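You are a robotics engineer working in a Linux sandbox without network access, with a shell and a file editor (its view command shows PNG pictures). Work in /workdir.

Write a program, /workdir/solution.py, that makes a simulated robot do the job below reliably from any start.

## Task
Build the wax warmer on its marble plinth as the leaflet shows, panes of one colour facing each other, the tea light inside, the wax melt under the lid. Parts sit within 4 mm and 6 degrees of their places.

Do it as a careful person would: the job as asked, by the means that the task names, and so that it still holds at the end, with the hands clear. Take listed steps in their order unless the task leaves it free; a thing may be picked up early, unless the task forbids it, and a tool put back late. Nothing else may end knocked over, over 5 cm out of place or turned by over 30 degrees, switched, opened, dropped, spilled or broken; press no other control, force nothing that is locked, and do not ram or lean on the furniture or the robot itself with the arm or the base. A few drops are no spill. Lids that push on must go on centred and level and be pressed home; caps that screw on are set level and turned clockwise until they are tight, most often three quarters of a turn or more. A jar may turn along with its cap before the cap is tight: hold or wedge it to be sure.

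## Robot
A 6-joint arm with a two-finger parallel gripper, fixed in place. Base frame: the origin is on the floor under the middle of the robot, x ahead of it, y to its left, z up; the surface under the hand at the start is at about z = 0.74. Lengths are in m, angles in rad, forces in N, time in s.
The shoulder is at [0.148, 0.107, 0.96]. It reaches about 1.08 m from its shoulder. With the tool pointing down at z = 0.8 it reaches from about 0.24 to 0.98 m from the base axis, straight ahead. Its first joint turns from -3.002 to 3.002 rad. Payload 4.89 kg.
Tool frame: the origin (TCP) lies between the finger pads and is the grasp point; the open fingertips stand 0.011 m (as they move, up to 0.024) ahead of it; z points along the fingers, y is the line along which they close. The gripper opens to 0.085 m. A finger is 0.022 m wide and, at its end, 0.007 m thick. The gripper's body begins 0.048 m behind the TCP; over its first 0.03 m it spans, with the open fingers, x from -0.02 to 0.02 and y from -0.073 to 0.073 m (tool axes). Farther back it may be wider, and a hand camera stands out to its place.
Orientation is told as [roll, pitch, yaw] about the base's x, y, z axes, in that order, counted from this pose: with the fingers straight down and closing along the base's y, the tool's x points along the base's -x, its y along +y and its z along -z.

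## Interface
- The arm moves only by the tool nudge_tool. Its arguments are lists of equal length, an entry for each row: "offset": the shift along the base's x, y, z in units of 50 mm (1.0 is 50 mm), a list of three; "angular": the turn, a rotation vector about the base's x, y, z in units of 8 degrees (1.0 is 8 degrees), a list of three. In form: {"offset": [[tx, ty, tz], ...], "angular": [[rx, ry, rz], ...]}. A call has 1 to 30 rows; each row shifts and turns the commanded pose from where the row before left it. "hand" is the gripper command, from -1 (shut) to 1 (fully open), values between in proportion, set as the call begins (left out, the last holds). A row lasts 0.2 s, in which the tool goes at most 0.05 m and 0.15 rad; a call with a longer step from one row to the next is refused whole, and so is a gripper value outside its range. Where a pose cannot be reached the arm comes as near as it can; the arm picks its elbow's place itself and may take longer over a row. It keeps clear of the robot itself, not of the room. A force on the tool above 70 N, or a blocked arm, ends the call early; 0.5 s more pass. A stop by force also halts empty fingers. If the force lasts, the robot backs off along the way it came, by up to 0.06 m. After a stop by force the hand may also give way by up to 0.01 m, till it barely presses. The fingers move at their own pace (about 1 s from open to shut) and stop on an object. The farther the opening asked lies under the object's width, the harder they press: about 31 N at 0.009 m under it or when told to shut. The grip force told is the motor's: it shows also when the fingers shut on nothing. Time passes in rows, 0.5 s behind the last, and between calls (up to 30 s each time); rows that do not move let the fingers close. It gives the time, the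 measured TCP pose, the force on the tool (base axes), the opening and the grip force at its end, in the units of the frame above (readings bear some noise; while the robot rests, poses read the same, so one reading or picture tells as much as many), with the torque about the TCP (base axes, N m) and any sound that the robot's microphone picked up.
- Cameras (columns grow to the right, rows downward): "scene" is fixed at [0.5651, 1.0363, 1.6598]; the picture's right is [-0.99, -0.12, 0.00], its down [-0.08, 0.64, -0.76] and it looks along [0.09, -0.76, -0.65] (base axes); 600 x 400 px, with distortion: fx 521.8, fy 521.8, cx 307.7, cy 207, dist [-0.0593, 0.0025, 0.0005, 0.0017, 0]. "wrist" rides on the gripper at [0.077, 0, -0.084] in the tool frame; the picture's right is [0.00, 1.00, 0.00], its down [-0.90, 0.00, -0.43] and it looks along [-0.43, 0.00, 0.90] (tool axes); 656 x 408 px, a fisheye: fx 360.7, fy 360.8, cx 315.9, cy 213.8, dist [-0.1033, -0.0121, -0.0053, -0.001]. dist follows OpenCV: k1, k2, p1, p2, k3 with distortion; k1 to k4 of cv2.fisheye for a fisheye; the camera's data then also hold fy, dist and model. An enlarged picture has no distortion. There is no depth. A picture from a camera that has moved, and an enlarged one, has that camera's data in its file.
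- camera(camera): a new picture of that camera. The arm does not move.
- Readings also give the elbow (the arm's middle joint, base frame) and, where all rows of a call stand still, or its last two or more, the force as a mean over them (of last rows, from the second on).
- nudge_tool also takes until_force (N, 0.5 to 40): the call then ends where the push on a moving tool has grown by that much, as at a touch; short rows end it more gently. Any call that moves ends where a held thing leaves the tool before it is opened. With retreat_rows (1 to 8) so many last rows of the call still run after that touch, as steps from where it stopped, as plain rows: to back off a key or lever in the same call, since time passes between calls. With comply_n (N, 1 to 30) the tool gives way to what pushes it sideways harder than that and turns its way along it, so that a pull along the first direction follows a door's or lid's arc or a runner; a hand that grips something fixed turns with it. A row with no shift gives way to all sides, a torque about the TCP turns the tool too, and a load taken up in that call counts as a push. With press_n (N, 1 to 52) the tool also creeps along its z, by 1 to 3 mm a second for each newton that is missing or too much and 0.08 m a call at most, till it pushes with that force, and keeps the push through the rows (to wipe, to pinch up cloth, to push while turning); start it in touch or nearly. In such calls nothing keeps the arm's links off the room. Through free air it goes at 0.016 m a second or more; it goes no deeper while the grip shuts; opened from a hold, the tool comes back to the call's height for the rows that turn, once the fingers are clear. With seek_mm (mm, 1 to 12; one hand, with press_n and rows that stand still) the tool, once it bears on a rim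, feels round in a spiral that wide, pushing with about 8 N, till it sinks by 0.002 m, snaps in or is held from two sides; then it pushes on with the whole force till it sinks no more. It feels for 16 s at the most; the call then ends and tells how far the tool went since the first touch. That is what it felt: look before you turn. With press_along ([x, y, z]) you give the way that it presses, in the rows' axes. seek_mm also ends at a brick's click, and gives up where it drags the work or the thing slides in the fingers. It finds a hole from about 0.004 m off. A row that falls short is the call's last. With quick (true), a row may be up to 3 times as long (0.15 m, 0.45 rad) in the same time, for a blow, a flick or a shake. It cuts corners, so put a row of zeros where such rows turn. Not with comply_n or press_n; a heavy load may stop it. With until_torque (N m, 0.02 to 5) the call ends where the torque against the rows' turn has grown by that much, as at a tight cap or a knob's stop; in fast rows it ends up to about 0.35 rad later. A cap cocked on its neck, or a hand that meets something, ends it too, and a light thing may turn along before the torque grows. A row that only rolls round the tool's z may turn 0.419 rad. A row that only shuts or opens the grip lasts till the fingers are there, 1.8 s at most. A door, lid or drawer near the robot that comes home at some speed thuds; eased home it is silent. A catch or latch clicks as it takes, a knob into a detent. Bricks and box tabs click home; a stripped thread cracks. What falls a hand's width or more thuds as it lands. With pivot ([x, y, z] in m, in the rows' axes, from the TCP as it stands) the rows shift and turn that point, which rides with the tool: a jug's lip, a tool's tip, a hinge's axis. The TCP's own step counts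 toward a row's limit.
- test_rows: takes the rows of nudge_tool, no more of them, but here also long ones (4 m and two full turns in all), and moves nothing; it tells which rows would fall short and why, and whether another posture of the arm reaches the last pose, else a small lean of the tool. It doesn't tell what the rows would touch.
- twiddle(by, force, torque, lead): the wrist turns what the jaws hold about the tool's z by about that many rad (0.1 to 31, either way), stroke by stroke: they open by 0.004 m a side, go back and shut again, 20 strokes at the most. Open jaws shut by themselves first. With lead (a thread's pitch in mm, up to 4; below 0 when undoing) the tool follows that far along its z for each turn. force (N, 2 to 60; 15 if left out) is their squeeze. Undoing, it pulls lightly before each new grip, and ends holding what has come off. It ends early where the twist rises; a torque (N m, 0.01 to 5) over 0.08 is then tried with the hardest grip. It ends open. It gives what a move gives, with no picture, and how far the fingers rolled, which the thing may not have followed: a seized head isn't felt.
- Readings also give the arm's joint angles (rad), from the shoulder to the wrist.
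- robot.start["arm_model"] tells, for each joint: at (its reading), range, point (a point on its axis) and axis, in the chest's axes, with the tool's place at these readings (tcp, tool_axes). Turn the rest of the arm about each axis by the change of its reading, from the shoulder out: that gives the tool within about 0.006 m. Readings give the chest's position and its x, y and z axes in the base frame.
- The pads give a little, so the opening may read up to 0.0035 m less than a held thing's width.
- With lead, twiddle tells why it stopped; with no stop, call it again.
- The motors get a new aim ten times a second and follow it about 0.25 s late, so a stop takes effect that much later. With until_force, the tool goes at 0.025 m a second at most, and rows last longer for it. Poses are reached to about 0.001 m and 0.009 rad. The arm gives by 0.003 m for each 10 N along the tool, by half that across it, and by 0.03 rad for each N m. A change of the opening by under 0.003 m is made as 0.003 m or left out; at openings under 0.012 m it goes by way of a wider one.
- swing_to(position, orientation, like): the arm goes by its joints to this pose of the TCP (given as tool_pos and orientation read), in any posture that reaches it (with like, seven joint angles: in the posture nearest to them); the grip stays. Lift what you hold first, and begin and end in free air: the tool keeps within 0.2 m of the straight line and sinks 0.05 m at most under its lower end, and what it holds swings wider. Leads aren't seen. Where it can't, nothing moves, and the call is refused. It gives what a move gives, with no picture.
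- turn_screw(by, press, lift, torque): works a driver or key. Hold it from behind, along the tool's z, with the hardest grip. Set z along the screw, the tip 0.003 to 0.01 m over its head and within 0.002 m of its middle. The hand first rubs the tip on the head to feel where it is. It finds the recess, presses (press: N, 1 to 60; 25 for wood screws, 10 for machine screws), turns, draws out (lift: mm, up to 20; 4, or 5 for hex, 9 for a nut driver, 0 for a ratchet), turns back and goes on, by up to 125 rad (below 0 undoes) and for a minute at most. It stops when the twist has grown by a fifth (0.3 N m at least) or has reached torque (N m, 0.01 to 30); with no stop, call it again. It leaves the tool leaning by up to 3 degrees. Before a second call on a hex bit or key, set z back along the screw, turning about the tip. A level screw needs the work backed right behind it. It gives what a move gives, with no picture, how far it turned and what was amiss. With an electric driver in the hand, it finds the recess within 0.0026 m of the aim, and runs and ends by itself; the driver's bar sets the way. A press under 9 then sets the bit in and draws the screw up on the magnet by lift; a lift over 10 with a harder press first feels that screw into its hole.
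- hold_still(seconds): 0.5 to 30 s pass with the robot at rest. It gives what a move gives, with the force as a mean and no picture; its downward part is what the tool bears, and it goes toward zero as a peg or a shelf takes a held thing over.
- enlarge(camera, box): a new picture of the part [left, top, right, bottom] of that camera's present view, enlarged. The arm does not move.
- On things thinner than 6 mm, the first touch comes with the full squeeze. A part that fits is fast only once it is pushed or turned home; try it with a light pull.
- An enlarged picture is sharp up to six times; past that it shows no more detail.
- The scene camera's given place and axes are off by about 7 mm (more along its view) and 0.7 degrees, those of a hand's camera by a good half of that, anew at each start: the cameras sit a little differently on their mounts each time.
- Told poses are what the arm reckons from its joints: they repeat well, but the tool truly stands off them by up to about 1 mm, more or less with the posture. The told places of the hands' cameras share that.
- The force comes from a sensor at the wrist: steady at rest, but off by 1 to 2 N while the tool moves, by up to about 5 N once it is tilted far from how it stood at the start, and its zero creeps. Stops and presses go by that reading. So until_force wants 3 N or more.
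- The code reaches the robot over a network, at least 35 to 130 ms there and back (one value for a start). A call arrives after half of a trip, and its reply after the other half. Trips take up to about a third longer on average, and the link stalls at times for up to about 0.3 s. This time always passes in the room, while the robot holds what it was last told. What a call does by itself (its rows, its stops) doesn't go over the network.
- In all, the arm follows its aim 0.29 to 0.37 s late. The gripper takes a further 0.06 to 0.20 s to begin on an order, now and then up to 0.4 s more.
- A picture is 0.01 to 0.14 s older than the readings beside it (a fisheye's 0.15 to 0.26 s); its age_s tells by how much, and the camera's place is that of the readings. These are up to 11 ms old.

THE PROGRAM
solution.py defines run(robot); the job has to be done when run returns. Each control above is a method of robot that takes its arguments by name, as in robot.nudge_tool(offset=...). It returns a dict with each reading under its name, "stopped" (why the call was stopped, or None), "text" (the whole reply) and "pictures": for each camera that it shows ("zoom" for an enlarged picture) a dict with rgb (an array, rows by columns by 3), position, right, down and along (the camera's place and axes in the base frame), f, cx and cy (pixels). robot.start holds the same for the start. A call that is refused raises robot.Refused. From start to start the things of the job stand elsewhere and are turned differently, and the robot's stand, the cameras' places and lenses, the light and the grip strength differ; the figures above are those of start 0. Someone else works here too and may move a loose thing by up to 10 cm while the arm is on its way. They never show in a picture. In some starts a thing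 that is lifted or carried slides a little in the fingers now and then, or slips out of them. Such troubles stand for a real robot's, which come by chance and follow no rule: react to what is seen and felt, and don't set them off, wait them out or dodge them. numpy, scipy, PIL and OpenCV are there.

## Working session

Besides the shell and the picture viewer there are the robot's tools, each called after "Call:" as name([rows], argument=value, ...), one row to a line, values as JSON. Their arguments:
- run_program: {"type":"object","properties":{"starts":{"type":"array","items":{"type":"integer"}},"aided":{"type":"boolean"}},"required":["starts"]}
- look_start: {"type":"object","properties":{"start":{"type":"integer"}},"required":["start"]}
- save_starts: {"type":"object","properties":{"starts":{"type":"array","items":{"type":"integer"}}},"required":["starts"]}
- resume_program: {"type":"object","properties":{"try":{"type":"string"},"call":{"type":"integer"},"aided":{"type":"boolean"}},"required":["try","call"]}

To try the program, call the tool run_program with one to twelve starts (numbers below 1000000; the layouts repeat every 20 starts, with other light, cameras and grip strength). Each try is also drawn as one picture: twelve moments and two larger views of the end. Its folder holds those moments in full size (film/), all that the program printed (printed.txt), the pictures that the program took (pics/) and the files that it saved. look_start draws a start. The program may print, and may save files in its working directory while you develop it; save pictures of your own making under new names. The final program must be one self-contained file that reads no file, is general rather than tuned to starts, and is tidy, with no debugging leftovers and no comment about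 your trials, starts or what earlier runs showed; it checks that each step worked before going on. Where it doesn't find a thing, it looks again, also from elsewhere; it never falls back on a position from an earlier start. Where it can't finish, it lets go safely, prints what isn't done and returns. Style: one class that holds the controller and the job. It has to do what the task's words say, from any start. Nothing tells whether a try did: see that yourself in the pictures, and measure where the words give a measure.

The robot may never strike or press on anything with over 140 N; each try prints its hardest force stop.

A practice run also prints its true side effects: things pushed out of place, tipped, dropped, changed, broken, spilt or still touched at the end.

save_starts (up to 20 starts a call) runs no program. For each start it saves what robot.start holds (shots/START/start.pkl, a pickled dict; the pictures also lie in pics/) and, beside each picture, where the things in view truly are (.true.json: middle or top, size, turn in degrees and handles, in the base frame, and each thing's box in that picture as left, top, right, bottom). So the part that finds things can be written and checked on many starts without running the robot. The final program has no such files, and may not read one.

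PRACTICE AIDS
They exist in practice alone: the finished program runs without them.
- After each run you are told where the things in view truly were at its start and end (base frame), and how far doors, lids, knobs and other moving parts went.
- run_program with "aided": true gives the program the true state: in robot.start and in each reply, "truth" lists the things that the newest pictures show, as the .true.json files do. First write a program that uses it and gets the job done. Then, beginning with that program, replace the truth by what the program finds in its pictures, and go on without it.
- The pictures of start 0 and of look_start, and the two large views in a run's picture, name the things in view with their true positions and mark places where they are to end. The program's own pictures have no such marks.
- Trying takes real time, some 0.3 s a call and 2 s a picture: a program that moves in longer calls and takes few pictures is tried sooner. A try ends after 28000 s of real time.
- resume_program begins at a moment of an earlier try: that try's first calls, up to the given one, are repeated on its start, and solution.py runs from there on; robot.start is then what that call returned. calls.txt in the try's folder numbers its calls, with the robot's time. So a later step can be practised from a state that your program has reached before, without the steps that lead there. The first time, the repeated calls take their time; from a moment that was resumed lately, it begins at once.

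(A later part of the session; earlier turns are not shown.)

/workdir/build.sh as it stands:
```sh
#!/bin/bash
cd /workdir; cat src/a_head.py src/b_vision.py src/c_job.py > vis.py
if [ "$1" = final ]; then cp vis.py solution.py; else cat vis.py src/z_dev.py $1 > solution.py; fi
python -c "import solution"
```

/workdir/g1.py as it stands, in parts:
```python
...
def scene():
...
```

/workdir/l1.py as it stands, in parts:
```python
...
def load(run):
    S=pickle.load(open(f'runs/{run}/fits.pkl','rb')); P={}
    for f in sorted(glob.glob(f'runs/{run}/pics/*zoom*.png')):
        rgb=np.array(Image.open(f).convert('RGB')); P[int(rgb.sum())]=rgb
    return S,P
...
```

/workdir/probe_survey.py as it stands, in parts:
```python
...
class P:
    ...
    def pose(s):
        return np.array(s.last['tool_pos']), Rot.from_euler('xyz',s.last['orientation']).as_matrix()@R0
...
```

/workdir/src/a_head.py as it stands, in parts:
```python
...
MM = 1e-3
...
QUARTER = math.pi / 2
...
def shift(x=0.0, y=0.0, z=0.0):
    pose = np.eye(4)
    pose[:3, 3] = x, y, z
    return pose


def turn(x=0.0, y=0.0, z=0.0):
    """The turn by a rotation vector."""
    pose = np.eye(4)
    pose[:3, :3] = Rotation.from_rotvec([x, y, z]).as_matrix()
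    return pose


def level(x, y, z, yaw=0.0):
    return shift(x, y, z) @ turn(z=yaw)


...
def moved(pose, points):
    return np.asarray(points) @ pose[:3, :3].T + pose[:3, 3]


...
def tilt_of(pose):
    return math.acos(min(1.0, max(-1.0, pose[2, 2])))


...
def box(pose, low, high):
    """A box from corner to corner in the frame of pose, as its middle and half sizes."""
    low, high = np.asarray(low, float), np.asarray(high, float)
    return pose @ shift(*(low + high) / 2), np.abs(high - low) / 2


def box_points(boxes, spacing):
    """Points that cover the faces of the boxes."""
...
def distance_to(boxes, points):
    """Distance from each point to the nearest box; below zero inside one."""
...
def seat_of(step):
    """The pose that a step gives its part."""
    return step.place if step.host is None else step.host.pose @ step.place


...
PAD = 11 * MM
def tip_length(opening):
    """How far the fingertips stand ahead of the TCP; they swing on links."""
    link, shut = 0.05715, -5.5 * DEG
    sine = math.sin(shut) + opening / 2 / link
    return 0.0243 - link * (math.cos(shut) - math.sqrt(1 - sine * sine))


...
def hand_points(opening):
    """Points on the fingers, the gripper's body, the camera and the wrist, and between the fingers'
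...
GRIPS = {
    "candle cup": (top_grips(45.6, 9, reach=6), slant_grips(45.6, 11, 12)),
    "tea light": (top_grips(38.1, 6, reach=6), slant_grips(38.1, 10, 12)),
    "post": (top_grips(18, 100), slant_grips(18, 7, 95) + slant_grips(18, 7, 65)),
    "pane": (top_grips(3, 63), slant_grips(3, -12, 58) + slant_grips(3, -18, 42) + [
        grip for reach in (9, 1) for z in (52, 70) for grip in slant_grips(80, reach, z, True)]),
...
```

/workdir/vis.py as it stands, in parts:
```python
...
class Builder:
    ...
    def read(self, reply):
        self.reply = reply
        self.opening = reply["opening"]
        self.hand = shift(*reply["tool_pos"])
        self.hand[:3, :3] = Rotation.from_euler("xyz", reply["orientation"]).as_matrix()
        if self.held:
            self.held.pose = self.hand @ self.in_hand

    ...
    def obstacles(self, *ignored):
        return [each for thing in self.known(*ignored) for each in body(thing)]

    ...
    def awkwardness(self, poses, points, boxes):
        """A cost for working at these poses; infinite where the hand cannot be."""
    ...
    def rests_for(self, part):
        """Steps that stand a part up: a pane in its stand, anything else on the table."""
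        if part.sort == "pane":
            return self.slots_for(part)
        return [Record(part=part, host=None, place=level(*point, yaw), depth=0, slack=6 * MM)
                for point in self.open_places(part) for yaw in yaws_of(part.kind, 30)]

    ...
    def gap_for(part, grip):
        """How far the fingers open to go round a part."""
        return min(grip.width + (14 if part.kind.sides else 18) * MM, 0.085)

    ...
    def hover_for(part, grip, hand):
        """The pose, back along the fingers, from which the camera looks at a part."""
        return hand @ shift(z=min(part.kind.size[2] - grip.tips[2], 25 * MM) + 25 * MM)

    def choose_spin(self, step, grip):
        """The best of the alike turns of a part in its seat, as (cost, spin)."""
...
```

```bash
cd /workdir && cat src/b_vision.py; cat src/z_dev.py; cat an.sh; ls runs | tail -8
```

```text
# ------------------------------------------------------------------ vision
# A view is a picture with its camera's pose and lens, and the boxes that stand
# in the way of the camera: the fingers, their load and other things.

CELL = 2 * MM


def make_view(picture, correction, fingers=(), load=()):
    axes = np.column_stack([picture["right"], picture["down"], picture["along"]])
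    told = shift(*picture["position"])
    told[:3, :3] = Rotation.from_matrix(axes).as_matrix()
    logs = np.log(picture["rgb"].astype(np.float32) + 14)
    mixing = np.array([[1 / 3, 1, 0], [1 / 3, -1, 0.7], [1 / 3, 0, -0.7]], np.float32)
    return Record(rgb=picture["rgb"], smooth_rgb=cv2.blur(picture["rgb"], (3, 3)), image=logs @ mixing, fields={},
                  told=told, pose=told @ correction, fingers=list(fingers), load=list(load), blockers=list(fingers),
                  focal=np.array([picture["f"], picture.get("fy", picture["f"])]),
                  centre=np.array([picture["cx"], picture["cy"]]), size=np.array(picture["rgb"].shape[1::-1]),
                  fisheye=picture["dist"] if picture.get("model") == "fisheye" else None)


def project(view, points, camera=None):
    camera = view.pose if camera is None else camera
    local = (points - camera[:3, 3]) @ camera[:3, :3]
    if view.fisheye is None:
        return local[..., :2] / np.maximum(local[..., 2:], 1e-6) * view.focal + view.centre
    radius = np.linalg.norm(local[..., :2], axis=-1, keepdims=True) + 1e-12
    angle = np.minimum(np.arctan2(radius, local[..., 2:]), 1.25)
    bent = angle * (1 + angle ** 2 * np.polyval(view.fisheye[::-1], angle ** 2))
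    return local[..., :2] / radius * bent * view.focal + view.centre


def in_sight(view, points):
    pixels = project(view, points)
    sight = points - view.pose[:3, 3]
    inside = ((pixels > 3) & (pixels < view.size - 4)).all(1)
    inside &= sight @ view.pose[:3, 2] > 0.5 * np.linalg.norm(sight, axis=1)
    return inside & ~hidden_by(view.blockers, view.pose[:3, 3], points)


def showing(view, edges, pose):
    """The rows of an edge model that the view shows when the thing is at pose."""
    sight = moved(inverse(pose), view.pose[:3, 3]) - edges[:, :3]
    a, b = (sight * edges[:, 6:9]).sum(1) > 0, (sight * edges[:, 9:12]).sum(1) > 0
    edges = edges[(a ^ b) | (a & b & (edges[:, 12] > 0))]
    return edges[in_sight(view, moved(pose, edges[:, :3]))]


def outline(view, edges, pose):
    """Pixels of the edge points, and the unit normals of the edges there."""
    pixels = project(view, moved(pose, edges[:, :3]))
    along = project(view, moved(pose, edges[:, :3] + 1e-4 * edges[:, 3:6])) - pixels
    along /= np.linalg.norm(along, axis=1, keepdims=True) + 1e-12
    return pixels, along[:, ::-1] * [-1, 1]


def pixel_size(view, pose):
    """About how wide a pixel is at the thing, in m."""
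    return abs((pose[:3, 3] - view.pose[:3, 3]) @ view.pose[:3, 2]) / view.focal[0]


def edge_field(image, blur, faint=0.05):
    """Edge directions as doubled angles; their length nears 1 for any step clearly above faint."""
    smooth = cv2.GaussianBlur(image, (0, 0), blur)
    gx, gy = (cv2.Sobel(smooth, cv2.CV_32F, *order, scale=2.5 * blur / 8) for order in ((1, 0), (0, 1)))
    xx, xy, yy = (gx * gx).sum(2), (gx * gy).sum(2), (gy * gy).sum(2)
    return np.dstack([xx - yy, 2 * xy]) / (xx + yy + faint ** 2)[..., None]


def chroma(rgb):
    logs = np.log(np.asarray(rgb, np.float32) + 2)
    return np.minimum(logs[..., :2] - logs[..., 1:], 1.5)


def table_grey(view):
    """The camera's colour cast, from the greys of a picture of the table."""
    smooth = cv2.blur(view.rgb, (5, 5))[::4, ::4]
    tints = chroma(smooth)
    return np.median(tints[(np.linalg.norm(tints, axis=2) < 0.25) & (smooth.mean(2) > 50)], axis=0)


def has_colour(rgb, colour, grey):
    middle, leeway = COLOURS[colour]
    return np.linalg.norm((chroma(rgb) - grey - middle) / leeway, axis=-1) < 1


def alike(colour, other):
    """Whether the one colour may be taken for the other."""
    (a, a_leeway), (b, b_leeway) = np.array(COLOURS[colour]), np.array(COLOURS[other])
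    return np.linalg.norm((a - b) / (a_leeway + b_leeway)) < 1


def colour_share(views, points, colour, grey):
    """How many of the points that are in sight have the colour."""
    hits = []
    for view in views:
        u, v = np.round(project(view, points[in_sight(view, points)])).astype(int).T
        hits.extend(has_colour(view.smooth_rgb[v, u], colour, grey))
    return float(np.mean(hits)) if len(hits) > 3 else None


def make_plan(views, low, high):
    """A grid over a part of the table, on which the views are laid over each other."""
    x, y = (np.arange(a, b + 4 * CELL, CELL) for a, b in zip(low, high))
    return Record(views=views, x=x[:len(x) // 4 * 4], y=y[:len(y) // 4 * 4], fields={})


def plan_field(plan, z):
    """The edges on the level plane at z (rows along y), as a mean that favours the steep views."""
    if z not in plan.fields:
        x, y = np.meshgrid(plan.x.reshape(-1, 4).mean(1), plan.y.reshape(-1, 4).mean(1))
        points = np.dstack([x, y, np.full_like(x, z)])
        total, weights = 0, 0.02
        for view in plan.views:
            sight = view.pose[:3, 3] - points
            seen = in_sight(view, points.reshape(-1, 3)).reshape(x.shape)
            weight = cv2.erode(seen * (sight[..., 2] / np.linalg.norm(sight, axis=2)) ** 4, np.ones((3, 3)))
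            weight, pixels = (cv2.resize(a.astype(np.float32), None, fx=4, fy=4)
                              for a in (weight, project(view, points)))
            blur = max(0.3, 0.4 * CELL * view.focal[0] / max(view.pose[2, 3] - z, 0.05))
            flat = cv2.remap(cv2.GaussianBlur(view.image, (0, 0), blur), pixels, None, cv2.INTER_LINEAR)
            total, weights = total + edge_field(flat, 0.9) * weight[..., None], weights + weight
        plan.fields[z] = total / weights[..., None]
    return plan.fields[z]


def scan(plan, edges, yaws, count, z=TABLE):
    """The best places of a level thing by its level upper edges: (score, pose), best first."""
    edges = edges[(edges[:, 8] > 0.6) & (np.abs(edges[:, 5]) < 0.1)]
    heights = np.round(edges[:, 2] / (2 * MM)) * 2 * MM
    radius = int(np.linalg.norm(edges[:, :2], axis=1).max() / CELL) + 2
    best, best_yaw = -1.0, 0.0
    for yaw in yaws:
        score = 0
        for height in np.unique(heights):
            rows = placed(turn(z=yaw), edges[heights == height])
            u, v = (np.round(rows[:, :2] / CELL).astype(int) + radius).T
            normal = 2 * np.arctan2(rows[:, 3], -rows[:, 4])
            kernel = np.zeros((2, 2 * radius + 1, 2 * radius + 1), np.float32)
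            np.add.at(kernel, (slice(None), v, u), [np.cos(normal), np.sin(normal)])
            field = plan_field(plan, round(z + height, 3))
            score = score + sum(cv2.filter2D(field[..., k], -1, kernel[k], borderType=cv2.BORDER_CONSTANT)
                                for k in range(2)) / len(edges)
        best, best_yaw = np.maximum(best, score), np.where(score > best, yaw, best_yaw)
    v, u = np.nonzero((best == cv2.dilate(best, np.ones((15, 15)))) & (best > 0.12))
    order = np.argsort(-best[v, u])[:count]
    return [(float(best[i, j]), level(plan.x[j], plan.y[i], z, best_yaw[i, j])) for i, j in zip(v[order], u[order])]


def edge_points(view, edges, pose, reach):
    """For each edge point the nearest clear edge in the picture: pixels, normals, which were found."""
    pixels, normals = outline(view, edges, pose)
    steps = np.arange(-reach - 1.5, reach + 1.6, 0.5)
    across = np.array([-1.5, 0, 1.5])[:, None, None, None] * (normals[:, ::-1] * [-1, 1])[:, None]
    samples = pixels[:, None] + steps[:, None] * normals[:, None] + across
    if "smooth" not in view.fields:
        view.fields["smooth"] = cv2.GaussianBlur(view.image, (0, 0), 0.8)
    profiles = np.stack([map_coordinates(view.fields["smooth"][..., c], [samples[..., 1], samples[..., 0]],
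                                         order=1, mode="nearest").mean(0) for c in range(3)], -1)
    strength = np.linalg.norm(profiles[:, 4:] - profiles[:, :-4], axis=2)
    before, here, after = strength[:, :-2], strength[:, 1:-1], strength[:, 2:]
    offsets = steps[3:-3] + 0.25 * (before - after) / np.minimum(before - 2 * here + after, -1e-9)
    peaks = (here >= before) & (here > after) & (here > 0.03)
    merit = np.where(peaks, np.sqrt(here) * np.exp(-(steps[3:-3] / reach) ** 2), 0)
    pick = np.arange(len(pixels)), merit.argmax(1)
    found = merit[pick] > 0
    return pixels + np.where(found, offsets[pick], 0)[:, None] * normals, normals, found


def agreement(views, edges, pose, within):
    """The share of the edge points in sight that lie on an edge of the pictures, and their number."""
    hits = []
    for view in views:
        rows = showing(view, edges, pose)
        if len(rows):
            leeway = max(within / pixel_size(view, pose @ shift(*rows[:, :3].mean(0))), 0.8)
            pixels, normals = outline(view, rows, pose)
            targets, _, found = edge_points(view, rows, pose, leeway + 1)
            aligned = field_at(view, 1.2, pixels, normals) > 0.1
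            hits.append(found & aligned & (np.linalg.norm(targets - pixels, axis=1) < leeway))
    hits = np.concatenate(hits) if hits else np.zeros(0)
    return (float(hits.mean()) if len(hits) else 0.0), len(hits)


def field_at(view, blur, pixels, normals):
    """How well the picture's edges at the pixels run the way the model's do, from -1 to 1."""
    if blur not in view.fields:
        view.fields[blur] = edge_field(view.image, blur)
    u, v = np.moveaxis(np.clip(np.round(pixels), 0, view.size - 1).astype(int), -1, 0)
    field = view.fields[blur][v, u]
    x, y = normals[..., 0], normals[..., 1]
    return field[..., 0] * (x * x - y * y) + field[..., 1] * 2 * x * y


def rough_fits(views, edges, start, spread, pivot, count, grain):
    """The likeliest of a cloud of twists about the pivot, each within the spread (m, rad) of start."""
    random = np.random.default_rng(0)
    frame = start @ shift(*pivot)
    shown = [(view, showing(view, edges, start)) for view in views]
    shown = [(view, rows[::max(1, len(rows) // 120)]) for view, rows in shown if len(rows)]
    if not shown:
        return [np.zeros(6)]

    def scores(twists, detail):
        turns = Rotation.from_rotvec(twists[:, 3:]).as_matrix()
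        total = 0
        for view, rows in shown:
            points = np.einsum("kij,nj->kni", turns, rows[:, :3] - pivot) + twists[:, None, :3]
            blur = 1.2 * 2 ** np.clip(round(math.log2(grain * detail / pixel_size(view, frame) / 1.2)), 0, 3)
            normals = outline(view, rows, start)[1]
            total = total + field_at(view, blur, project(view, moved(frame, points)), normals).sum(1)
        return total

    twists = random.uniform(-1, 1, (5000, 6)) * spread
    twists[:1000] *= 0.35
    twists[0] = 0
    seeds = twists[np.argsort(-scores(twists, 0.6 * MM))[:40]]
    for scale, detail in ((0.15, 0.5 * MM), (0.08, 0.3 * MM), (0.04, 0.2 * MM), (0.02, 0.15 * MM)):
        cloud = seeds[:, None] + random.normal(0, scale, (len(seeds), 60, 6)) * spread
        cloud[:, 0] = seeds
        marks = scores(cloud.reshape(-1, 6), detail).reshape(len(seeds), -1)
        order = np.argsort(-marks.max(1))[:max(count, len(seeds) * 2 // 3)]
        seeds = cloud[order, marks.argmax(1)[order]]
    return list(seeds[:count])


def fit(views, edges, start, spread, pivot=(0, 0, 0), count=3, grain=1):
    """Fits an edge model to the views, near start. The spread tells how far it may lie off in its
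    own axes, as three shifts in mm and three turns about the pivot in degrees."""
    spread = np.asarray(spread, float) * [MM, MM, MM, DEG, DEG, DEG]
    leeway = np.maximum(spread / 2, 1e-6)
    pivot = np.asarray(pivot, float)

    def pose_at(six):
        return start @ shift(*pivot) @ twist(six) @ shift(*-pivot)

    results = []
    for six in rough_fits(views, edges, start, spread, pivot, count, grain):
        for reach in (0.8 * MM, 0.5 * MM, 0.35 * MM):
            pose, matches = pose_at(six), []
            for view in views:
                rows = showing(view, edges, pose)
                if len(rows):
                    size = pixel_size(view, pose @ shift(*rows[:, :3].mean(0)))
                    targets, normals, found = edge_points(view, rows, pose, max(grain * reach / size, 2))
                    matches.append((view, rows[found, :3], targets[found], normals[found],
                                    max(0.6, 0.3 * grain * reach / size)))

            def residuals(x):
                at = pose_at(x)
                misses = [((project(view, moved(at, points)) - targets) * normals).sum(1) / noise
                          for view, points, targets, normals, noise in matches]
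                softened = [np.sign(miss) * np.sqrt(np.log1p(miss ** 2)) for miss in misses]
                return np.concatenate(softened + [x / leeway])

            six = least_squares(residuals, six, x_scale=leeway, max_nfev=8).x
        quality, points = agreement(views, edges, pose_at(six), grain * 0.3 * MM)
        results.append(Record(pose=pose_at(six), quality=quality, points=points))
    return max(results, key=lambda result: result.quality)


def table_rim(views, grey):
    """Points round the rim of the grey table top, as far as it lies in the table's area."""
    x, y = (np.arange(a, b, 0.01) for a, b in zip(*TABLE_AREA))
    marks = [np.pad(np.where(has_colour(view.smooth_rgb, "pale", grey), 1, -0.5), 1) for view in views]
    plain = votes(views, marks, np.stack(np.meshgrid(x, y, TABLE, indexing="ij"), -1)[:, :, 0]) > 0
    front = max(x[(plain.mean(1) < 0.6) & (x < 0.5)], default=x[0]) + 0.01
    sides = y[plain[(x > front) & (x < 0.8)].mean(0) > 0.5]
    right, left = (sides[0], sides[-1]) if len(sides) else (y[0], y[-1])
    corners = [(front, right, TABLE), (front, left, TABLE), (x[-1], left, TABLE), (x[-1], right, TABLE)]
    return np.vstack([np.linspace(corners[k - 1], corners[k], 60) for k in range(4)])


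def evidence(view, colour, grey, known, rim):
    """How much each pixel speaks for a lost thing of this colour, from -1 to 1. Beyond the table's
    rim, and where a known thing may hide it or be taken for it, a pixel says little."""
    brightness = view.smooth_rgb.mean(2)
    border = np.clip(project(view, rim), -9999, 9999).astype(np.int32)
    table = cv2.fillPoly(np.zeros(brightness.shape, np.uint8), [border], 1)
    match = has_colour(view.smooth_rgb, colour, grey) & (brightness > 12)
    if alike(colour, "pale"):
        match &= brightness > 1.12 * cv2.medianBlur(brightness.astype(np.uint8), 151)
    elif colour == "walnut":
        bare = brightness[has_colour(view.smooth_rgb, "pale", grey) & (table > 0)]
        match &= brightness < 0.62 * np.median(bare if len(bare) else brightness)
    marks = (np.where(match, 1, -1) * np.where(table, 1, 0.15)).astype(np.float32)
    covers = [(view.fingers + view.load, True)]
    covers += [(body(thing), thing.name == "leaflet" or any(alike(colour, other) for other in thing.colours
                                                            if other != "oak")) for thing in known]
    for boxes, confusing in covers:
        for pose, half in boxes:
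            points = box_points([(pose, half + 4 * MM)], 30 * MM)
            points = points[(points - view.pose[:3, 3]) @ view.pose[:3, 2] > 20 * MM]
            if len(points) > 2:
                hull = cv2.convexHull(np.round(project(view, points)).astype(np.int32))
                covered = cv2.fillConvexPoly(np.zeros(marks.shape, np.uint8), hull, 1) > 0
                marks[covered] = np.clip(marks[covered], -0.2, 0.2 if confusing else 1)
    return cv2.copyMakeBorder(cv2.GaussianBlur(marks, (0, 0), 1.5), 1, 1, 1, 1, cv2.BORDER_CONSTANT, value=0)


def votes(views, marks, points):
    """The evidence for the points, summed over the views."""
    total = 0
    for view, picture in zip(views, marks):
        u, v = np.moveaxis(np.clip(project(view, points) + 1.5, 0, view.size + 1).astype(int), -1, 0)
        total = total + picture[v, u]
    return total


def blobs(views, marks, low, high, cell, count, likely):
    """The middles of the places over a part of the table with the most evidence, which counts less
    far from the likely point."""
    axes = [np.arange(a, b, cell) for a, b in zip((*low, TABLE + 2 * MM), (*high, TABLE + 0.19))]
    grid = np.stack(np.meshgrid(*axes, indexing="ij"), -1)
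    weight = np.maximum(votes(views, marks, grid) - 1.05, 0) ** 2
    weight /= 1 + (np.linalg.norm((grid - likely)[..., :2], axis=-1) / 0.12) ** 2
    found = []
    for _ in range(count):
        density = gaussian_filter(weight, 12 * MM / cell, mode="constant")
        if density.max() <= 0:
            break
        near = np.linalg.norm(grid - grid[np.unravel_index(density.argmax(), density.shape)], axis=-1) < 0.07
        found.append(np.average(grid[near], axis=0, weights=weight[near] + 1e-9))
        weight[near] = 0
    return found


def tumbled_poses(views, marks, kind, near, boxes, count):
    """The poses near a point, turned in any way, that best explain the evidence. It hardly tells a
    top from a foot, or a pane's height from its width, so each pose comes both ways."""
    random = np.random.default_rng(0)
    middle = np.array([0, 0, kind.size[2] / 2])
    model = kind.edges[random.permutation(len(kind.edges))[:120], :3] - middle
    model *= np.linspace(0.95, 0.2, len(model))[:, None] ** 0.5
    faces = kind.size.min() / kind.size
    boxes = [each for each in boxes if apart(each[0], shift(*near)) < 0.2]

    def scores(turns, places):
        points = np.einsum("kij,nj->kni", turns.as_matrix(), model) + places[:, None]
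        some = points[:, :16].reshape(-1, 3)
        buried = (distance_to(boxes, some) < -3 * MM) | (some[:, 2] < TABLE - 2 * MM)
        total = -buried.reshape(len(places), -1).mean(1) * len(views)
        for view, picture in zip(views, marks):
            sight = near - view.pose[:3, 3]
            area = np.abs(sight @ turns.as_matrix()) @ faces / np.linalg.norm(sight)
            total += area * votes([view], [picture], points).mean(1)
        return total

    turns, places = Rotation.from_quat(random.normal(size=(6000, 4))), near + random.normal(0, 11 * MM, (6000, 3))
    best = np.argsort(-scores(turns, places))[:50]
    for scale in (1, 0.7, 0.5, 0.35, 0.25, 0.15, 0.1):
        parents = np.repeat(best, 50)
        noise = random.normal(0, scale, (len(parents), 6)) * (np.arange(len(parents)) % 50 > 0)[:, None]
        turns = Rotation.from_rotvec(noise[:, 3:] * 14 * DEG) * turns[parents]
        places = places[parents] + noise[:, :3] * 7 * MM
        result = scores(turns, places).reshape(-1, 50)
        best = (50 * np.arange(len(result)) + result.argmax(1))[np.argsort(-result.max(1))]
    others = [turn(x=math.pi)] if not kind.reversible else [turn(y=QUARTER)] if kind.sides == 2 else []
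    return [shift(*places[k]) @ turn(*turns[k].as_rotvec()) @ other @ shift(*-middle)
            for k in best[:count] for other in [np.eye(4)] + others]


def calibrate(views, edges, pose):
    """The camera's true pose against its told one, from views of a level thing near pose."""
    x = np.zeros(9)

    def thing(x):
        return pose @ level(x[6], x[7], 0, x[8])

    matches = []
    for view in views:
        own = fit([view], edges, pose, (12, 12, 10, 1.5, 1.5, 4))
        if own.quality > 0.45:
            rows = showing(view, edges, own.pose)
            targets, normals, found = edge_points(view, rows, own.pose, 2.5)
            matches.append((view, rows[found, :3], targets[found], normals[found]))
    if len(matches) < max(4, len(views) - 1):
        return None

    def residuals(x):
        misses = [((project(view, moved(thing(x), points), view.told @ twist(x)) - targets) * normals).sum(1)
                  for view, points, targets, normals in matches]
        return np.concatenate(misses + [x[:3] / (4 * MM), x[3:6] / (0.5 * DEG)])

    for scale in (10, 3, 0.7):
        solved = least_squares(residuals, x, loss="cauchy", f_scale=scale, x_scale=MM)
        x = solved.x
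    return Record(correction=twist(x), pose=thing(x), miss=float(np.median(np.abs(solved.fun))))




# ======== development only
import pickle, time, traceback
from PIL import Image
LOG = []; SHOTS = []; B = [None]
def six(p): return np.r_[p[:3,3]*1000,np.degrees(Rotation.from_matrix(p[:3,:3]).as_rotvec())].round(1).tolist()
def note(*a): LOG.append('%6.1f '%B[0].reply['time']+' '.join(str(x) for x in a))
def overlay(view,edges,pose,col=(0,255,255)):
    im=view.rgb.copy(); rows=showing(view,edges,pose)
    if len(rows):
        for u,v in project(view,moved(pose,rows[:,:3])): cv2.circle(im,(int(round(u*8)),int(round(v*8))),7,col,-1,cv2.LINE_AA,3)
    return im
_fit=fit
def fit(views,edges,start,spread,*a,**k):
    r=_fit(views,edges,start,spread,*a,**k)
    n=len(SHOTS); SHOTS.append(dict(views=[dict({k:x for k,x in vars(v).items() if k not in('fields','image','smooth_rgb','rgb')},key=int(v.rgb.sum())) for v in views[:6]],
        edges=edges.astype(np.float32),start=start,spread=spread,a=a,k=k,pose=r.pose,q=r.quality,n=r.points,where=[f.name for f in traceback.extract_stack()[-7:-1] if f.name not in('g','<lambda>','<listcomp>')]))
    note('  fit#%d'%n,len(edges),np.array(spread).tolist(),'d',six(inverse(start)@r.pose),'q %.2f n %d'%(r.quality,r.points))
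    Image.fromarray(overlay(views[0],edges,r.pose)).save('fit%03d.jpg'%n,quality=88)
    return r
def _wrap(name,after=None):
    f=getattr(Builder,name)
    def g(self,*a,**k):
        lab=[getattr(x,'name',None) or getattr(getattr(x,'part',None),'name',None) for x in a]
        if not after: note(name,*[l for l in lab if l])
        t=time.process_time()
        try: r=f(self,*a,**k)
        except RuntimeError as e:
            note(name,'RAISES',e); raise
        if after: note(' ',name,*[l for l in lab if l],after(self,a,r),'cpu %.1f'%(time.process_time()-t))
        return r
    setattr(Builder,name,g)
for _n in ('install','approach','take','put','find','survey','search','look_for','set_down','withdraw','drag_clear'): _wrap(_n)
_wrap('seek',lambda s,a,r:(a[1].found,six(a[1].pose)))
_wrap('calibrate_camera',lambda s,a,r:(r,six(s.correction),six(s.plinth.pose)))
_wrap('settle',lambda s,a,r:six(inverse(a[0]@shift(*(a[1] if len(a)>1 else (0,0,0))))@s.hand@shift(*(a[1] if len(a)>1 else (0,0,0)))))
_wrap('feel',lambda s,a,r:(r,'left',six(inverse(a[0])@s.hand)[:3],'F',s.reply['wrist_force'],s.reply['moment']))
_wrap('travel',lambda s,a,r:six(s.hand))
_wrap('set_opening',lambda s,a,r:(round(a[0],4),s.opening,s.reply['grip_force']))
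_wrap('is_seated',lambda s,a,r:r)
_wrap('spot',lambda s,a,r:(r,six(a[0].pose)))
_wrap('measure_hold',lambda s,a,r:(r,six(s.in_hand)))
_read=Builder.read
def read(self,reply):
    _read(self,reply); B[0]=self
    if reply['stopped'] and 'force' not in reply['stopped']: note(reply['text'].replace('\n',' | ')[-300:])
    if reply['stopped'] and 'force' not in reply['stopped']: note('STOP',reply['stopped'],six(self.hand))
    if 'hud' in reply['text'] or 'ound' in reply['text']: note('SOUND',[l for l in reply['text'].split('\n') if 'hud' in l or 'ound' in l])
Builder.read=read
_run=run
def run(robot):
    try: _run(robot)
    except Exception:
        LOG.append(traceback.format_exc()); print(traceback.format_exc()[-600:])
    pickle.dump(SHOTS,open('fits.pkl','wb'))
    open('log.txt','w').write('\n'.join(LOG)+'\n')

_wrap('lower',lambda s,a,r:r)
_wrap('choose_grip',lambda s,a,r:r and (round(r[0].width,3),six(r[0].pose),r[1].host and r[1].host.name))
_wrap('look_for',lambda s,a,r:(six(middle_of(a[0].part)),'tilt %.0f'%np.degrees(tilt_of(a[0].part.pose)),a[0].part.host and a[0].part.host.name))
_wrap('post_leans',lambda s,a,r:r)
_wrap('top_is_askew',lambda s,a,r:(r,'frame',(1000*(s.loose[0].pose-s.plinth.pose)[:2,3]).round(1).tolist(),'lid',(1000*(s.loose[5].pose-s.plinth.pose)[:2,3]).round(1).tolist()))
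_wrap('square_up')
#!/bin/bash
for d in runs/$1_start*; do echo "== $(basename $d)"; grep -E "RAISES|lower .*False|is_seated.*False|SOUND|look_for.*tilt|set_down|drag_clear|Traceback|seek .*False|spot .*False" $d/log.txt | cut -c1-140; done
033_start116
033_start117
033_start118
033_start119
033_start120
033_start121
033_start122
033_start126
```

```bash
cd /workdir && ./build.sh && cat > g2.py <<'E'
exec(open('g1.py').read().split('rng=')[0])
b=scene(); part=b.panes[1]; part.host=None
part.pose=level(.6,-.35,.7415,0.3)@turn(x=QUARTER)@shift(z=-.044)
print([ (p.pose[:3,3]*1000).round() for p in b.panes])
rests=b.rests_for(part); print(len(rests))
u,sl=GRIPS['pane']
for grip in sl:
    if not grip.edgewise: continue
    boxes=b.obstacles(part)
    pads = box(np.eye(4), (-PAD, -grip.width / 2, -tip_length(grip.width)), (PAD, grip.width / 2, 0.015))
    points = np.vstack([hand_points(b.gap_for(part, grip)), box_points([pads], 6 * MM)])
    t=[]
    for like in part.kind.likenesses:
        grasp = part.pose @ like @ grip.pose
        t.append(b.awkwardness([grasp, b.hover_for(part, grip, grasp), shift(z=25 * MM) @ grasp], points, boxes))
    pts=hand_points(.085); bx=b.obstacles(part,b.stand)
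    gaps=[]
    for spin in part.kind.spins:
        hand=seat_of(rests[0])@spin@grip.pose
        d=distance_to(bx,moved(hand,pts)); gaps.append((round(d[:-54].min()*1000,1),round(d[-54:].min()*1000,1)))
    print(round(math.degrees(tilt_of(grip.pose))),(grip.tips*1000).round(),'take %.1f'%min(t),'put %.1f'%b.choose_spin(rests[0],grip)[0],gaps)
E
python g2.py
```

```text
[array([ 706., -308.,  748.]), array([ 587., -308.,  742.]), array([ 722., -229.,  748.]), array([ 730., -190.,  748.])]
1
16 [-0. -2. 52.] take inf put 2.8 [(np.float64(7.6), np.float64(5.6)), (np.float64(7.6), np.float64(5.6))]
16 [ 0.  2. 52.] take inf put 2.8 [(np.float64(7.6), np.float64(5.6)), (np.float64(7.6), np.float64(5.6))]
28 [-0. -1. 52.] take inf put inf [(np.float64(4.5), np.float64(-1.5)), (np.float64(4.5), np.float64(-1.5))]
28 [ 0.  1. 52.] take inf put inf [(np.float64(4.5), np.float64(-1.5)), (np.float64(4.5), np.float64(-1.5))]
36 [ 0.  0. 52.] take inf put inf [(np.float64(4.5), np.float64(-1.0)), (np.float64(4.5), np.float64(-1.0))]
36 [-0. -0. 52.] take inf put inf [(np.float64(4.5), np.float64(-1.0)), (np.float64(4.5), np.float64(-1.0))]
44 [ 0.  1. 52.] take inf put inf [(np.float64(4.1), np.float64(-1.0)), (np.float64(2.4), np.float64(-1.0))]
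44 [-0. -1. 52.] take inf put inf [(np.float64(4.1), np.float64(-1.0)), (np.float64(4.1), np.float64(-1.0))]
52 [ 0.  2. 52.] take inf put inf [(np.float64(3.0), np.float64(-1.3)), (np.float64(3.0), np.float64(-1.3))]
52 [-0. -2. 52.] take inf put inf [(np.float64(3.0), np.float64(-1.3)), (np.float64(3.0), np.float64(-1.3))]
60 [ 0.  3. 52.] take inf put inf [(np.float64(2.7), np.float64(-1.4)), (np.float64(-0.4), np.float64(-1.4))]
60 [-0. -3. 52.] take inf put inf [(np.float64(-0.4), np.float64(-1.4)), (np.float64(2.7), np.float64(-1.4))]
68 [ 0.  5. 52.] take inf put inf [(np.float64(2.8), np.float64(-1.4)), (np.float64(-4.0), np.float64(-1.4))]
68 [-0. -5. 52.] take inf put inf [(np.float64(-4.0), np.float64(-1.4)), (np.float64(2.8), np.float64(-1.4))]
16 [-0. -2. 70.] take inf put 1.6 [(np.float64(18.5), np.float64(10.5)), (np.float64(18.5), np.float64(10.5))]
16 [ 0.  2. 70.] take inf put 1.6 [(np.float64(18.5), np.float64(10.5)), (np.float64(18.5), np.float64(10.5))]
28 [-0. -1. 70.] take inf put 3.8 [(np.float64(10.7), np.float64(4.9)), (np.float64(10.7), np.float64(4.9))]
28 [ 0.  1. 70.] take inf put 3.8 [(np.float64(10.7), np.float64(4.9)), (np.float64(10.7), np.float64(4.9))]
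36 [ 0.  0. 70.] take inf put 6.1 [(np.float64(6.2), np.float64(0.8)), (np.float64(6.2), np.float64(0.8))]
36 [-0. -0. 70.] take inf put 6.1 [(np.float64(6.2), np.float64(0.8)), (np.float64(6.2), np.float64(0.8))]
44 [ 0.  1. 70.] take inf put inf [(np.float64(4.6), np.float64(-1.0)), (np.float64(4.6), np.float64(-1.0))]
44 [-0. -1. 70.] take inf put inf [(np.float64(4.6), np.float64(-1.0)), (np.float64(4.6), np.float64(-1.0))]
52 [ 0.  2. 70.] take inf put inf [(np.float64(3.0), np.float64(-1.3)), (np.float64(3.0), np.float64(-1.3))]
52 [-0. -2. 70.] take inf put inf [(np.float64(3.0), np.float64(-1.3)), (np.float64(3.0), np.float64(-1.3))]
60 [ 0.  3. 70.] take inf put inf [(np.float64(2.7), np.float64(-0.6)), (np.float64(2.7), np.float64(-0.6))]
60 [-0. -3. 70.] take inf put inf [(np.float64(2.7), np.float64(-0.6)), (np.float64(2.7), np.float64(-0.6))]
68 [ 0.  5. 70.] take inf put inf [(np.float64(2.8), np.float64(-1.0)), (np.float64(-0.9), np.float64(-1.0))]
68 [-0. -5. 70.] take inf put inf [(np.float64(-0.9), np.float64(-1.0)), (np.float64(2.8), np.float64(-1.0))]
16 [ -0. -10.  52.] take inf put inf [(np.float64(4.5), np.float64(-1.3)), (np.float64(4.5), np.float64(-1.3))]
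16 [ 0. 10. 52.] take inf put inf [(np.float64(4.5), np.float64(-1.3)), (np.float64(4.5), np.float64(-1.3))]
28 [-0. -9. 52.] take inf put inf [(np.float64(2.6), np.float64(-1.4)), (np.float64(2.6), np.float64(-1.4))]
28 [ 0.  9. 52.] take inf put inf [(np.float64(2.6), np.float64(-1.4)), (np.float64(2.6), np.float64(-1.4))]
36 [-0. -8. 52.] take 3.6 put inf [(np.float64(2.5), np.float64(-1.5)), (np.float64(2.5), np.float64(-1.5))]
36 [ 0.  8. 52.] take inf put inf [(np.float64(2.5), np.float64(-1.5)), (np.float64(2.5), np.float64(-1.5))]
44 [-0. -7. 52.] take 3.1 put inf [(np.float64(2.5), np.float64(-1.4)), (np.float64(2.5), np.float64(-1.4))]
44 [ 0.  7. 52.] take inf put inf [(np.float64(2.5), np.float64(-1.4)), (np.float64(2.5), np.float64(-1.4))]
52 [-0. -6. 52.] take 2.6 put inf [(np.float64(2.5), np.float64(-1.0)), (np.float64(0.6), np.float64(-1.0))]
52 [ 0.  6. 52.] take 3.5 put inf [(np.float64(0.6), np.float64(-1.0)), (np.float64(2.5), np.float64(-1.0))]
60 [-0. -5. 52.] take 2.1 put inf [(np.float64(2.5), np.float64(-1.3)), (np.float64(-1.9), np.float64(-1.3))]
60 [ 0.  5. 52.] take 2.8 put inf [(np.float64(-1.9), np.float64(-1.3)), (np.float64(2.5), np.float64(-1.3))]
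68 [-0. -3. 52.] take 1.6 put inf [(np.float64(-3.0), np.float64(-1.5)), (np.float64(-3.4), np.float64(-1.5))]
68 [ 0.  3. 52.] take 2.1 put inf [(np.float64(-3.4), np.float64(-1.5)), (np.float64(2.5), np.float64(-1.5))]
16 [ -0. -10.  70.] take inf put 3.8 [(np.float64(12.1), np.float64(2.9)), (np.float64(12.1), np.float64(2.9))]
16 [ 0. 10. 70.] take inf put 3.8 [(np.float64(12.1), np.float64(2.9)), (np.float64(12.1), np.float64(2.9))]
28 [-0. -9. 70.] take inf put inf [(np.float64(8.0), np.float64(-1.4)), (np.float64(8.0), np.float64(-1.4))]
28 [ 0.  9. 70.] take inf put inf [(np.float64(8.0), np.float64(-1.4)), (np.float64(8.0), np.float64(-1.4))]
36 [-0. -8. 70.] take 3.8 put inf [(np.float64(4.1), np.float64(-1.5)), (np.float64(4.1), np.float64(-1.5))]
36 [ 0.  8. 70.] take inf put inf [(np.float64(4.1), np.float64(-1.5)), (np.float64(4.1), np.float64(-1.5))]
44 [-0. -7. 70.] take 3.1 put inf [(np.float64(2.6), np.float64(-1.4)), (np.float64(2.6), np.float64(-1.4))]
44 [ 0.  7. 70.] take inf put inf [(np.float64(2.6), np.float64(-1.4)), (np.float64(2.6), np.float64(-1.4))]
52 [-0. -6. 70.] take 2.6 put inf [(np.float64(2.5), np.float64(-0.9)), (np.float64(2.5), np.float64(-0.9))]
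52 [ 0.  6. 70.] take 3.6 put inf [(np.float64(2.5), np.float64(-0.9)), (np.float64(2.5), np.float64(-0.9))]
60 [-0. -5. 70.] take 2.1 put inf [(np.float64(2.5), np.float64(-1.3)), (np.float64(2.5), np.float64(-1.3))]
60 [ 0.  5. 70.] take 2.8 put inf [(np.float64(2.5), np.float64(-1.3)), (np.float64(2.5), np.float64(-1.3))]
68 [-0. -3. 70.] take 1.6 put inf [(np.float64(2.5), np.float64(-1.5)), (np.float64(-3.4), np.float64(-1.5))]
68 [ 0.  3. 70.] take 2.1 put inf [(np.float64(-3.4), np.float64(-1.5)), (np.float64(2.5), np.float64(-1.5))]
```

```bash
cd /workdir && grep -nE "RAISES|lower|is_seated|SOUND|look_for|set_down|drag_clear|choose_grip|install|take|put " runs/033_start121/log.txt | sed -n '40,140p' | cut -c1-170
```

```text
189: 294.9   lower post True cpu 0.0
192: 299.8   is_seated post True cpu 0.3
193: 299.8 install post
195: 299.8   choose_grip post (0.018, [0.0, 0.0, 124.5, 0.0, 0.0, 0.0], 'plinth') cpu 0.0
201: 304.5 take post
206: 316.1 put post
215: 328.8   lower post True cpu 0.0
218: 333.3   is_seated post True cpu 0.3
219: 333.3 install orange pane
221: 333.3   choose_grip orange pane (0.003, [0.0, 0.0, 87.4, 0.0, 0.0, 0.0], 'plinth') cpu 0.0
227: 338.4 take orange pane
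232: 350.0 put orange pane
235: 352.3 SOUND ['heard: thud']
236: 352.3 travel RAISES the orange pane has left the fingers
237: 352.3 put RAISES the orange pane has left the fingers
238: 352.3 look_for orange pane
267: 387.1   look_for orange pane ([932.8, -221.2, 741.5, 74.6, 60.2, 60.2], 'tilt 90', None) cpu 15.3
269: 387.1   choose_grip orange pane (0.08, [0.0, 15.1, 56.9, -52.8, 52.8, 78.3], 'pane stand') cpu 0.2
273: 407.2 take orange pane
278: 417.5 put orange pane
286: 435.1   lower orange pane False cpu 0.0
294: 445.8   lower orange pane False cpu 0.0
303: 467.7 put RAISES the orange pane does not go in
304: 467.7 set_down
305: 467.7 put orange pane
329: 551.5   lower orange pane False cpu 0.0
332: 560.2   lower orange pane False cpu 0.0
335: 568.7   lower orange pane False cpu 0.0
338: 577.2   lower orange pane False cpu 0.0
341: 585.7   lower orange pane False cpu 0.0
344: 593.9   lower orange pane False cpu 0.0
347: 599.1   lower orange pane False cpu 0.0
350: 604.3   lower orange pane False cpu 0.0
353: 612.2   lower orange pane False cpu 0.0
354: 612.2 put RAISES the orange pane does not go in
355: 612.2 set_down RAISES the orange pane does not go in
356: 612.2 set_down
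357: 612.2 put orange pane
365: 621.3   lower orange pane False cpu 0.0
373: 631.6   lower orange pane False cpu 0.0
382: 655.1 put RAISES the orange pane does not go in
383: 655.1 set_down RAISES the orange pane does not go in
384: 655.1 set_down
385: 655.1 put orange pane
386: 666.1 SOUND ['heard: thud']
394: 675.6   lower orange pane False cpu 0.0
402: 685.8   lower orange pane True cpu 0.0
405: 690.3   choose_grip orange pane (0.003, [0.0, 0.0, 87.4, 0.0, 0.0, 0.0], 'plinth') cpu 0.0
411: 698.0 approach RAISES the orange pane is not where it was
412: 698.0 look_for orange pane
417: 719.2   look_for orange pane ([712.0, -265.6, 792.0, -0.0, 0.0, -11.6], 'tilt 0', 'pane stand') cpu 3.9
419: 719.2   choose_grip orange pane (0.003, [0.0, 0.0, 87.4, 0.0, 0.0, 0.0], 'plinth') cpu 0.0
425: 729.7 approach RAISES the orange pane is not where it was
426: 729.7 look_for orange pane
460: 764.0   look_for orange pane ([686.6, -310.0, 767.5, 0.5, -127.1, -127.1], 'tilt 90', None) cpu 15.2
462: 764.0   choose_grip orange pane (0.08, [-0.0, -14.8, 81.4, 22.0, -22.0, 88.0], 'pane stand') cpu 0.5
466: 791.0 take orange pane
471: 800.9 put orange pane
472: 808.1 SOUND ['heard: thud']
480: 821.4   lower orange pane False cpu 0.0
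488: 829.9   lower orange pane False cpu 0.0
496: 838.4   lower orange pane False cpu 0.0
499: 847.4   lower orange pane True cpu 0.0
502: 851.4   choose_grip orange pane (0.003, [0.0, 0.0, 87.4, 0.0, 0.0, 0.0], 'plinth') cpu 0.0
508: 858.3 take orange pane
513: 871.4 put orange pane
524: 894.0   lower orange pane True cpu 0.0
527: 899.8   is_seated orange pane True cpu 0.1
534: 901.8 install orange pane
536: 901.8   choose_grip orange pane (0.003, [0.0, 0.0, 87.4, 0.0, 0.0, 0.0], 'plinth') cpu 0.0
542: 906.9 take orange pane
547: 918.4 put orange pane
558: 938.6   lower orange pane True cpu 0.0
561: 944.1   is_seated orange pane True cpu 0.1
568: 945.9 install green pane
570: 945.9   choose_grip green pane (0.003, [0.0, 0.0, 87.4, 0.0, 0.0, 0.0], 'plinth') cpu 0.0
576: 951.6 take green pane
581: 962.6 take RAISES the fingers could not take the green pane
582: 962.6 look_for green pane
587: 982.5   look_for green pane ([704.0, -309.2, 792.0, 0.0, -0.0, -11.5], 'tilt 0', 'pane stand') cpu 3.8
589: 982.5   choose_grip green pane (0.003, [3.4, 0.0, 88.7, 0.0, 8.0, 0.0], 'plinth') cpu 0.0
595: 994.3 take green pane
600:1006.7 take RAISES the fingers could not take the green pane
601:1006.7 look_for green pane
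632:1039.2   look_for green pane ([571.2, -176.2, 741.5, 88.4, 19.9, 19.9], 'tilt 90', None) cpu 15.2
634:1039.2   choose_grip green pane (0.08, [0.0, 16.0, 60.0, -40.6, 40.6, 83.2], 'pane stand') cpu 0.6
638:1061.8 take green pane
645:1076.2 take RAISES the fingers could not take the green pane
646:1076.2 look_for green pane
677:1110.8   look_for green pane ([583.2, -172.2, 741.5, -88.4, -19.6, 19.6], 'tilt 90', None) cpu 16.8
679:1110.8   choose_grip green pane (0.08, [0.0, 16.0, 78.0, -40.6, 40.6, 83.2], 'pane stand') cpu 0.6
683:1134.9 take green pane
688:1144.8 put green pane
696:1164.8   lower green pane True cpu 0.0
699:1168.9   choose_grip green pane (0.003, [0.0, 0.0, 87.4, 0.0, 0.0, 0.0], 'plinth') cpu 0.0
705:1177.4 take green pane
710:1190.4 put green pane
721:1213.7   lower green pane True cpu 0.0
724:1219.2   is_seated green pane True cpu 0.1
731:1221.0 install green pane
733:1221.0   choose_grip green pane (0.003, [0.0, 0.0, 87.4, 0.0, 0.0, 0.0], 'plinth') cpu 0.0
```

```bash
cd /workdir && ls shots | head -50 | tr '\n' ' '; ls shots/0 shots/0/pics 2>/dev/null; python - <<'E'
import json,glob,numpy as np
for d in sorted(glob.glob('shots/*'),key=lambda s:int(s.split('/')[1]) if s.split('/')[1].isdigit() else -1):
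    f=glob.glob(d+'/pics/*scene*.true.json')
    if not f: continue
    t=json.load(open(f[0]))
    items=t if isinstance(t,list) else t.get('things',t)
    ps=[x for x in items if 'pane' in x['name'] and 'stand' not in x['name']]
    if d.endswith('/0'): print(ps[0])
    key='middle' if 'middle' in ps[0] else 'top'
    P=np.array([p[key][:2] for p in ps]); u=np.linalg.svd(P-P.mean(0))[2][0]
    o=np.argsort(P@u)
    print(d,[ps[i]['name'] for i in o])
E
```

```text
0 1 10 11 12 13 14 15 16 17 18 19 2 3 4 5 6 7 8 9 shots/0:
pics
start.pkl

shots/0/pics:
000_scene.json
000_scene.png
000_scene.true.json
000_wrist.json
000_wrist.png
000_wrist.true.json
{'name': 'orange pane', 'centre': [0.727, -0.133, 0.792], 'size': [0.08, 0.003, 0.088], 'yaw': -6.0, 'tilt': 0, 'foot_top_z': [0.748, 0.836], 'box': [294, 153, 322, 178]}Traceback (most recent call last):
  File "<stdin>", line 10, in <module>
KeyError: 'top'
```

```bash
cd /workdir && ls -la pics start0/pics *.png | head -40; cat uniq.txt | head
```

```text
-rw-r--r-- 1 agent agent 1771869 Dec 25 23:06 m.png
-rw-r--r-- 1 agent agent 1937952 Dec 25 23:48 v24.png
-rw-r--r-- 1 agent agent 1079668 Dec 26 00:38 v28.png
-rw-r--r-- 1 agent agent 1981021 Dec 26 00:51 v29.png
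-rw-r--r-- 1 agent agent 1481891 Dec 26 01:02 v30.png
-rw-r--r-- 1 agent agent  428977 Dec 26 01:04 v31.png
-rw-r--r-- 1 agent agent 1222739 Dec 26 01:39 v32.png
-rw-r--r-- 1 agent agent 1120012 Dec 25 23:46 v68.png
-rw-r--r-- 1 agent agent 2241576 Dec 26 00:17 v93.png

pics:
total 21728
drwxr-xr-x 2 agent agent    4096 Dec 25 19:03 .
drwxr-xr-x 8 agent agent    4096 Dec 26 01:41 ..
-rw-r--r-- 1 agent agent 3090255 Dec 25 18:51 a.png
-rw-r--r-- 1 agent agent 3403464 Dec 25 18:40 b.png
-rw-r--r-- 1 agent agent 2077439 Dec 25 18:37 leaf.png
-rw-r--r-- 1 agent agent 2038299 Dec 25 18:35 m0.png
-rw-r--r-- 1 agent agent 1685676 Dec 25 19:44 m1.png
-rw-r--r-- 1 agent agent 1969171 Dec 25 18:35 m12.png
-rw-r--r-- 1 agent agent  694036 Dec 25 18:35 m18.png
-rw-r--r-- 1 agent agent 1370888 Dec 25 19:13 m2.png
-rw-r--r-- 1 agent agent 1992502 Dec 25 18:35 m6.png
-rw-r--r-- 1 agent agent 1804240 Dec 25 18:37 parts1.png
-rw-r--r-- 1 agent agent 2094658 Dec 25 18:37 parts2.png

start0/pics:
total 664
drwxr-xr-x 2 agent agent   4096 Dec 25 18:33 .
drwxr-xr-x 3 agent agent   4096 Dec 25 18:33 ..
-rw-r--r-- 1 agent agent    277 Jan  1  1970 000_scene.json
-rw-r--r-- 1 agent agent 309820 Jan  1  1970 000_scene.png
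-rw-r--r-- 1 agent agent    275 Jan  1  1970 000_wrist.json
-rw-r--r-- 1 agent agent 349910 Jan  1  1970 000_wrist.png
runs/015_start20/search00.pkl
runs/015_start21/search00.pkl
runs/015_start23/search00.pkl
runs/015_start23/search01.pkl
runs/015_start23/search02.pkl
runs/015_start24/search00.pkl
runs/015_start25/search00.pkl
runs/015_start29/search00.pkl
runs/015_start30/search00.pkl
runs/015_start33/search00.pkl
```

```bash
cd /workdir && python - <<'E'
import json,glob,numpy as np
for k in range(20):
    t=json.load(open(f'shots/{k}/pics/000_scene.true.json'))
    items=t if isinstance(t,list) else t.get('things',t)
    ps=[x for x in items if 'pane' in x['name'] and 'stand' not in x['name']]
    P=np.array([p['centre'][:2] for p in ps]); u=np.linalg.svd(P-P.mean(0))[2][0]
    o=np.argsort(P@u)
    print(k,[ps[i]['name'] for i in o])
E
```

```text
0 ['orange pane', 'green pane', 'orange pane', 'green pane']
1 ['orange pane', 'green pane', 'orange pane', 'green pane']
2 ['orange pane', 'green pane', 'orange pane', 'green pane']
3 ['orange pane', 'green pane', 'orange pane', 'green pane']
4 ['orange pane', 'green pane', 'orange pane', 'green pane']
5 ['orange pane', 'green pane', 'orange pane', 'green pane']
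6 ['orange pane', 'green pane', 'orange pane', 'green pane']
7 ['orange pane', 'green pane', 'orange pane', 'green pane']
8 ['orange pane', 'green pane', 'orange pane', 'green pane']
9 ['orange pane', 'green pane', 'orange pane', 'green pane']
10 ['orange pane', 'green pane', 'orange pane', 'green pane']
11 ['orange pane', 'green pane', 'orange pane', 'green pane']
12 ['orange pane', 'green pane', 'orange pane', 'green pane']
13 ['orange pane', 'green pane', 'orange pane', 'green pane']
14 ['orange pane', 'green pane', 'orange pane', 'green pane']
15 ['orange pane', 'green pane', 'orange pane', 'green pane']
16 ['orange pane', 'green pane', 'orange pane', 'green pane']
17 ['orange pane', 'green pane', 'orange pane', 'green pane']
18 ['orange pane', 'green pane', 'orange pane', 'green pane']
19 ['orange pane', 'green pane', 'orange pane', 'green pane']
```

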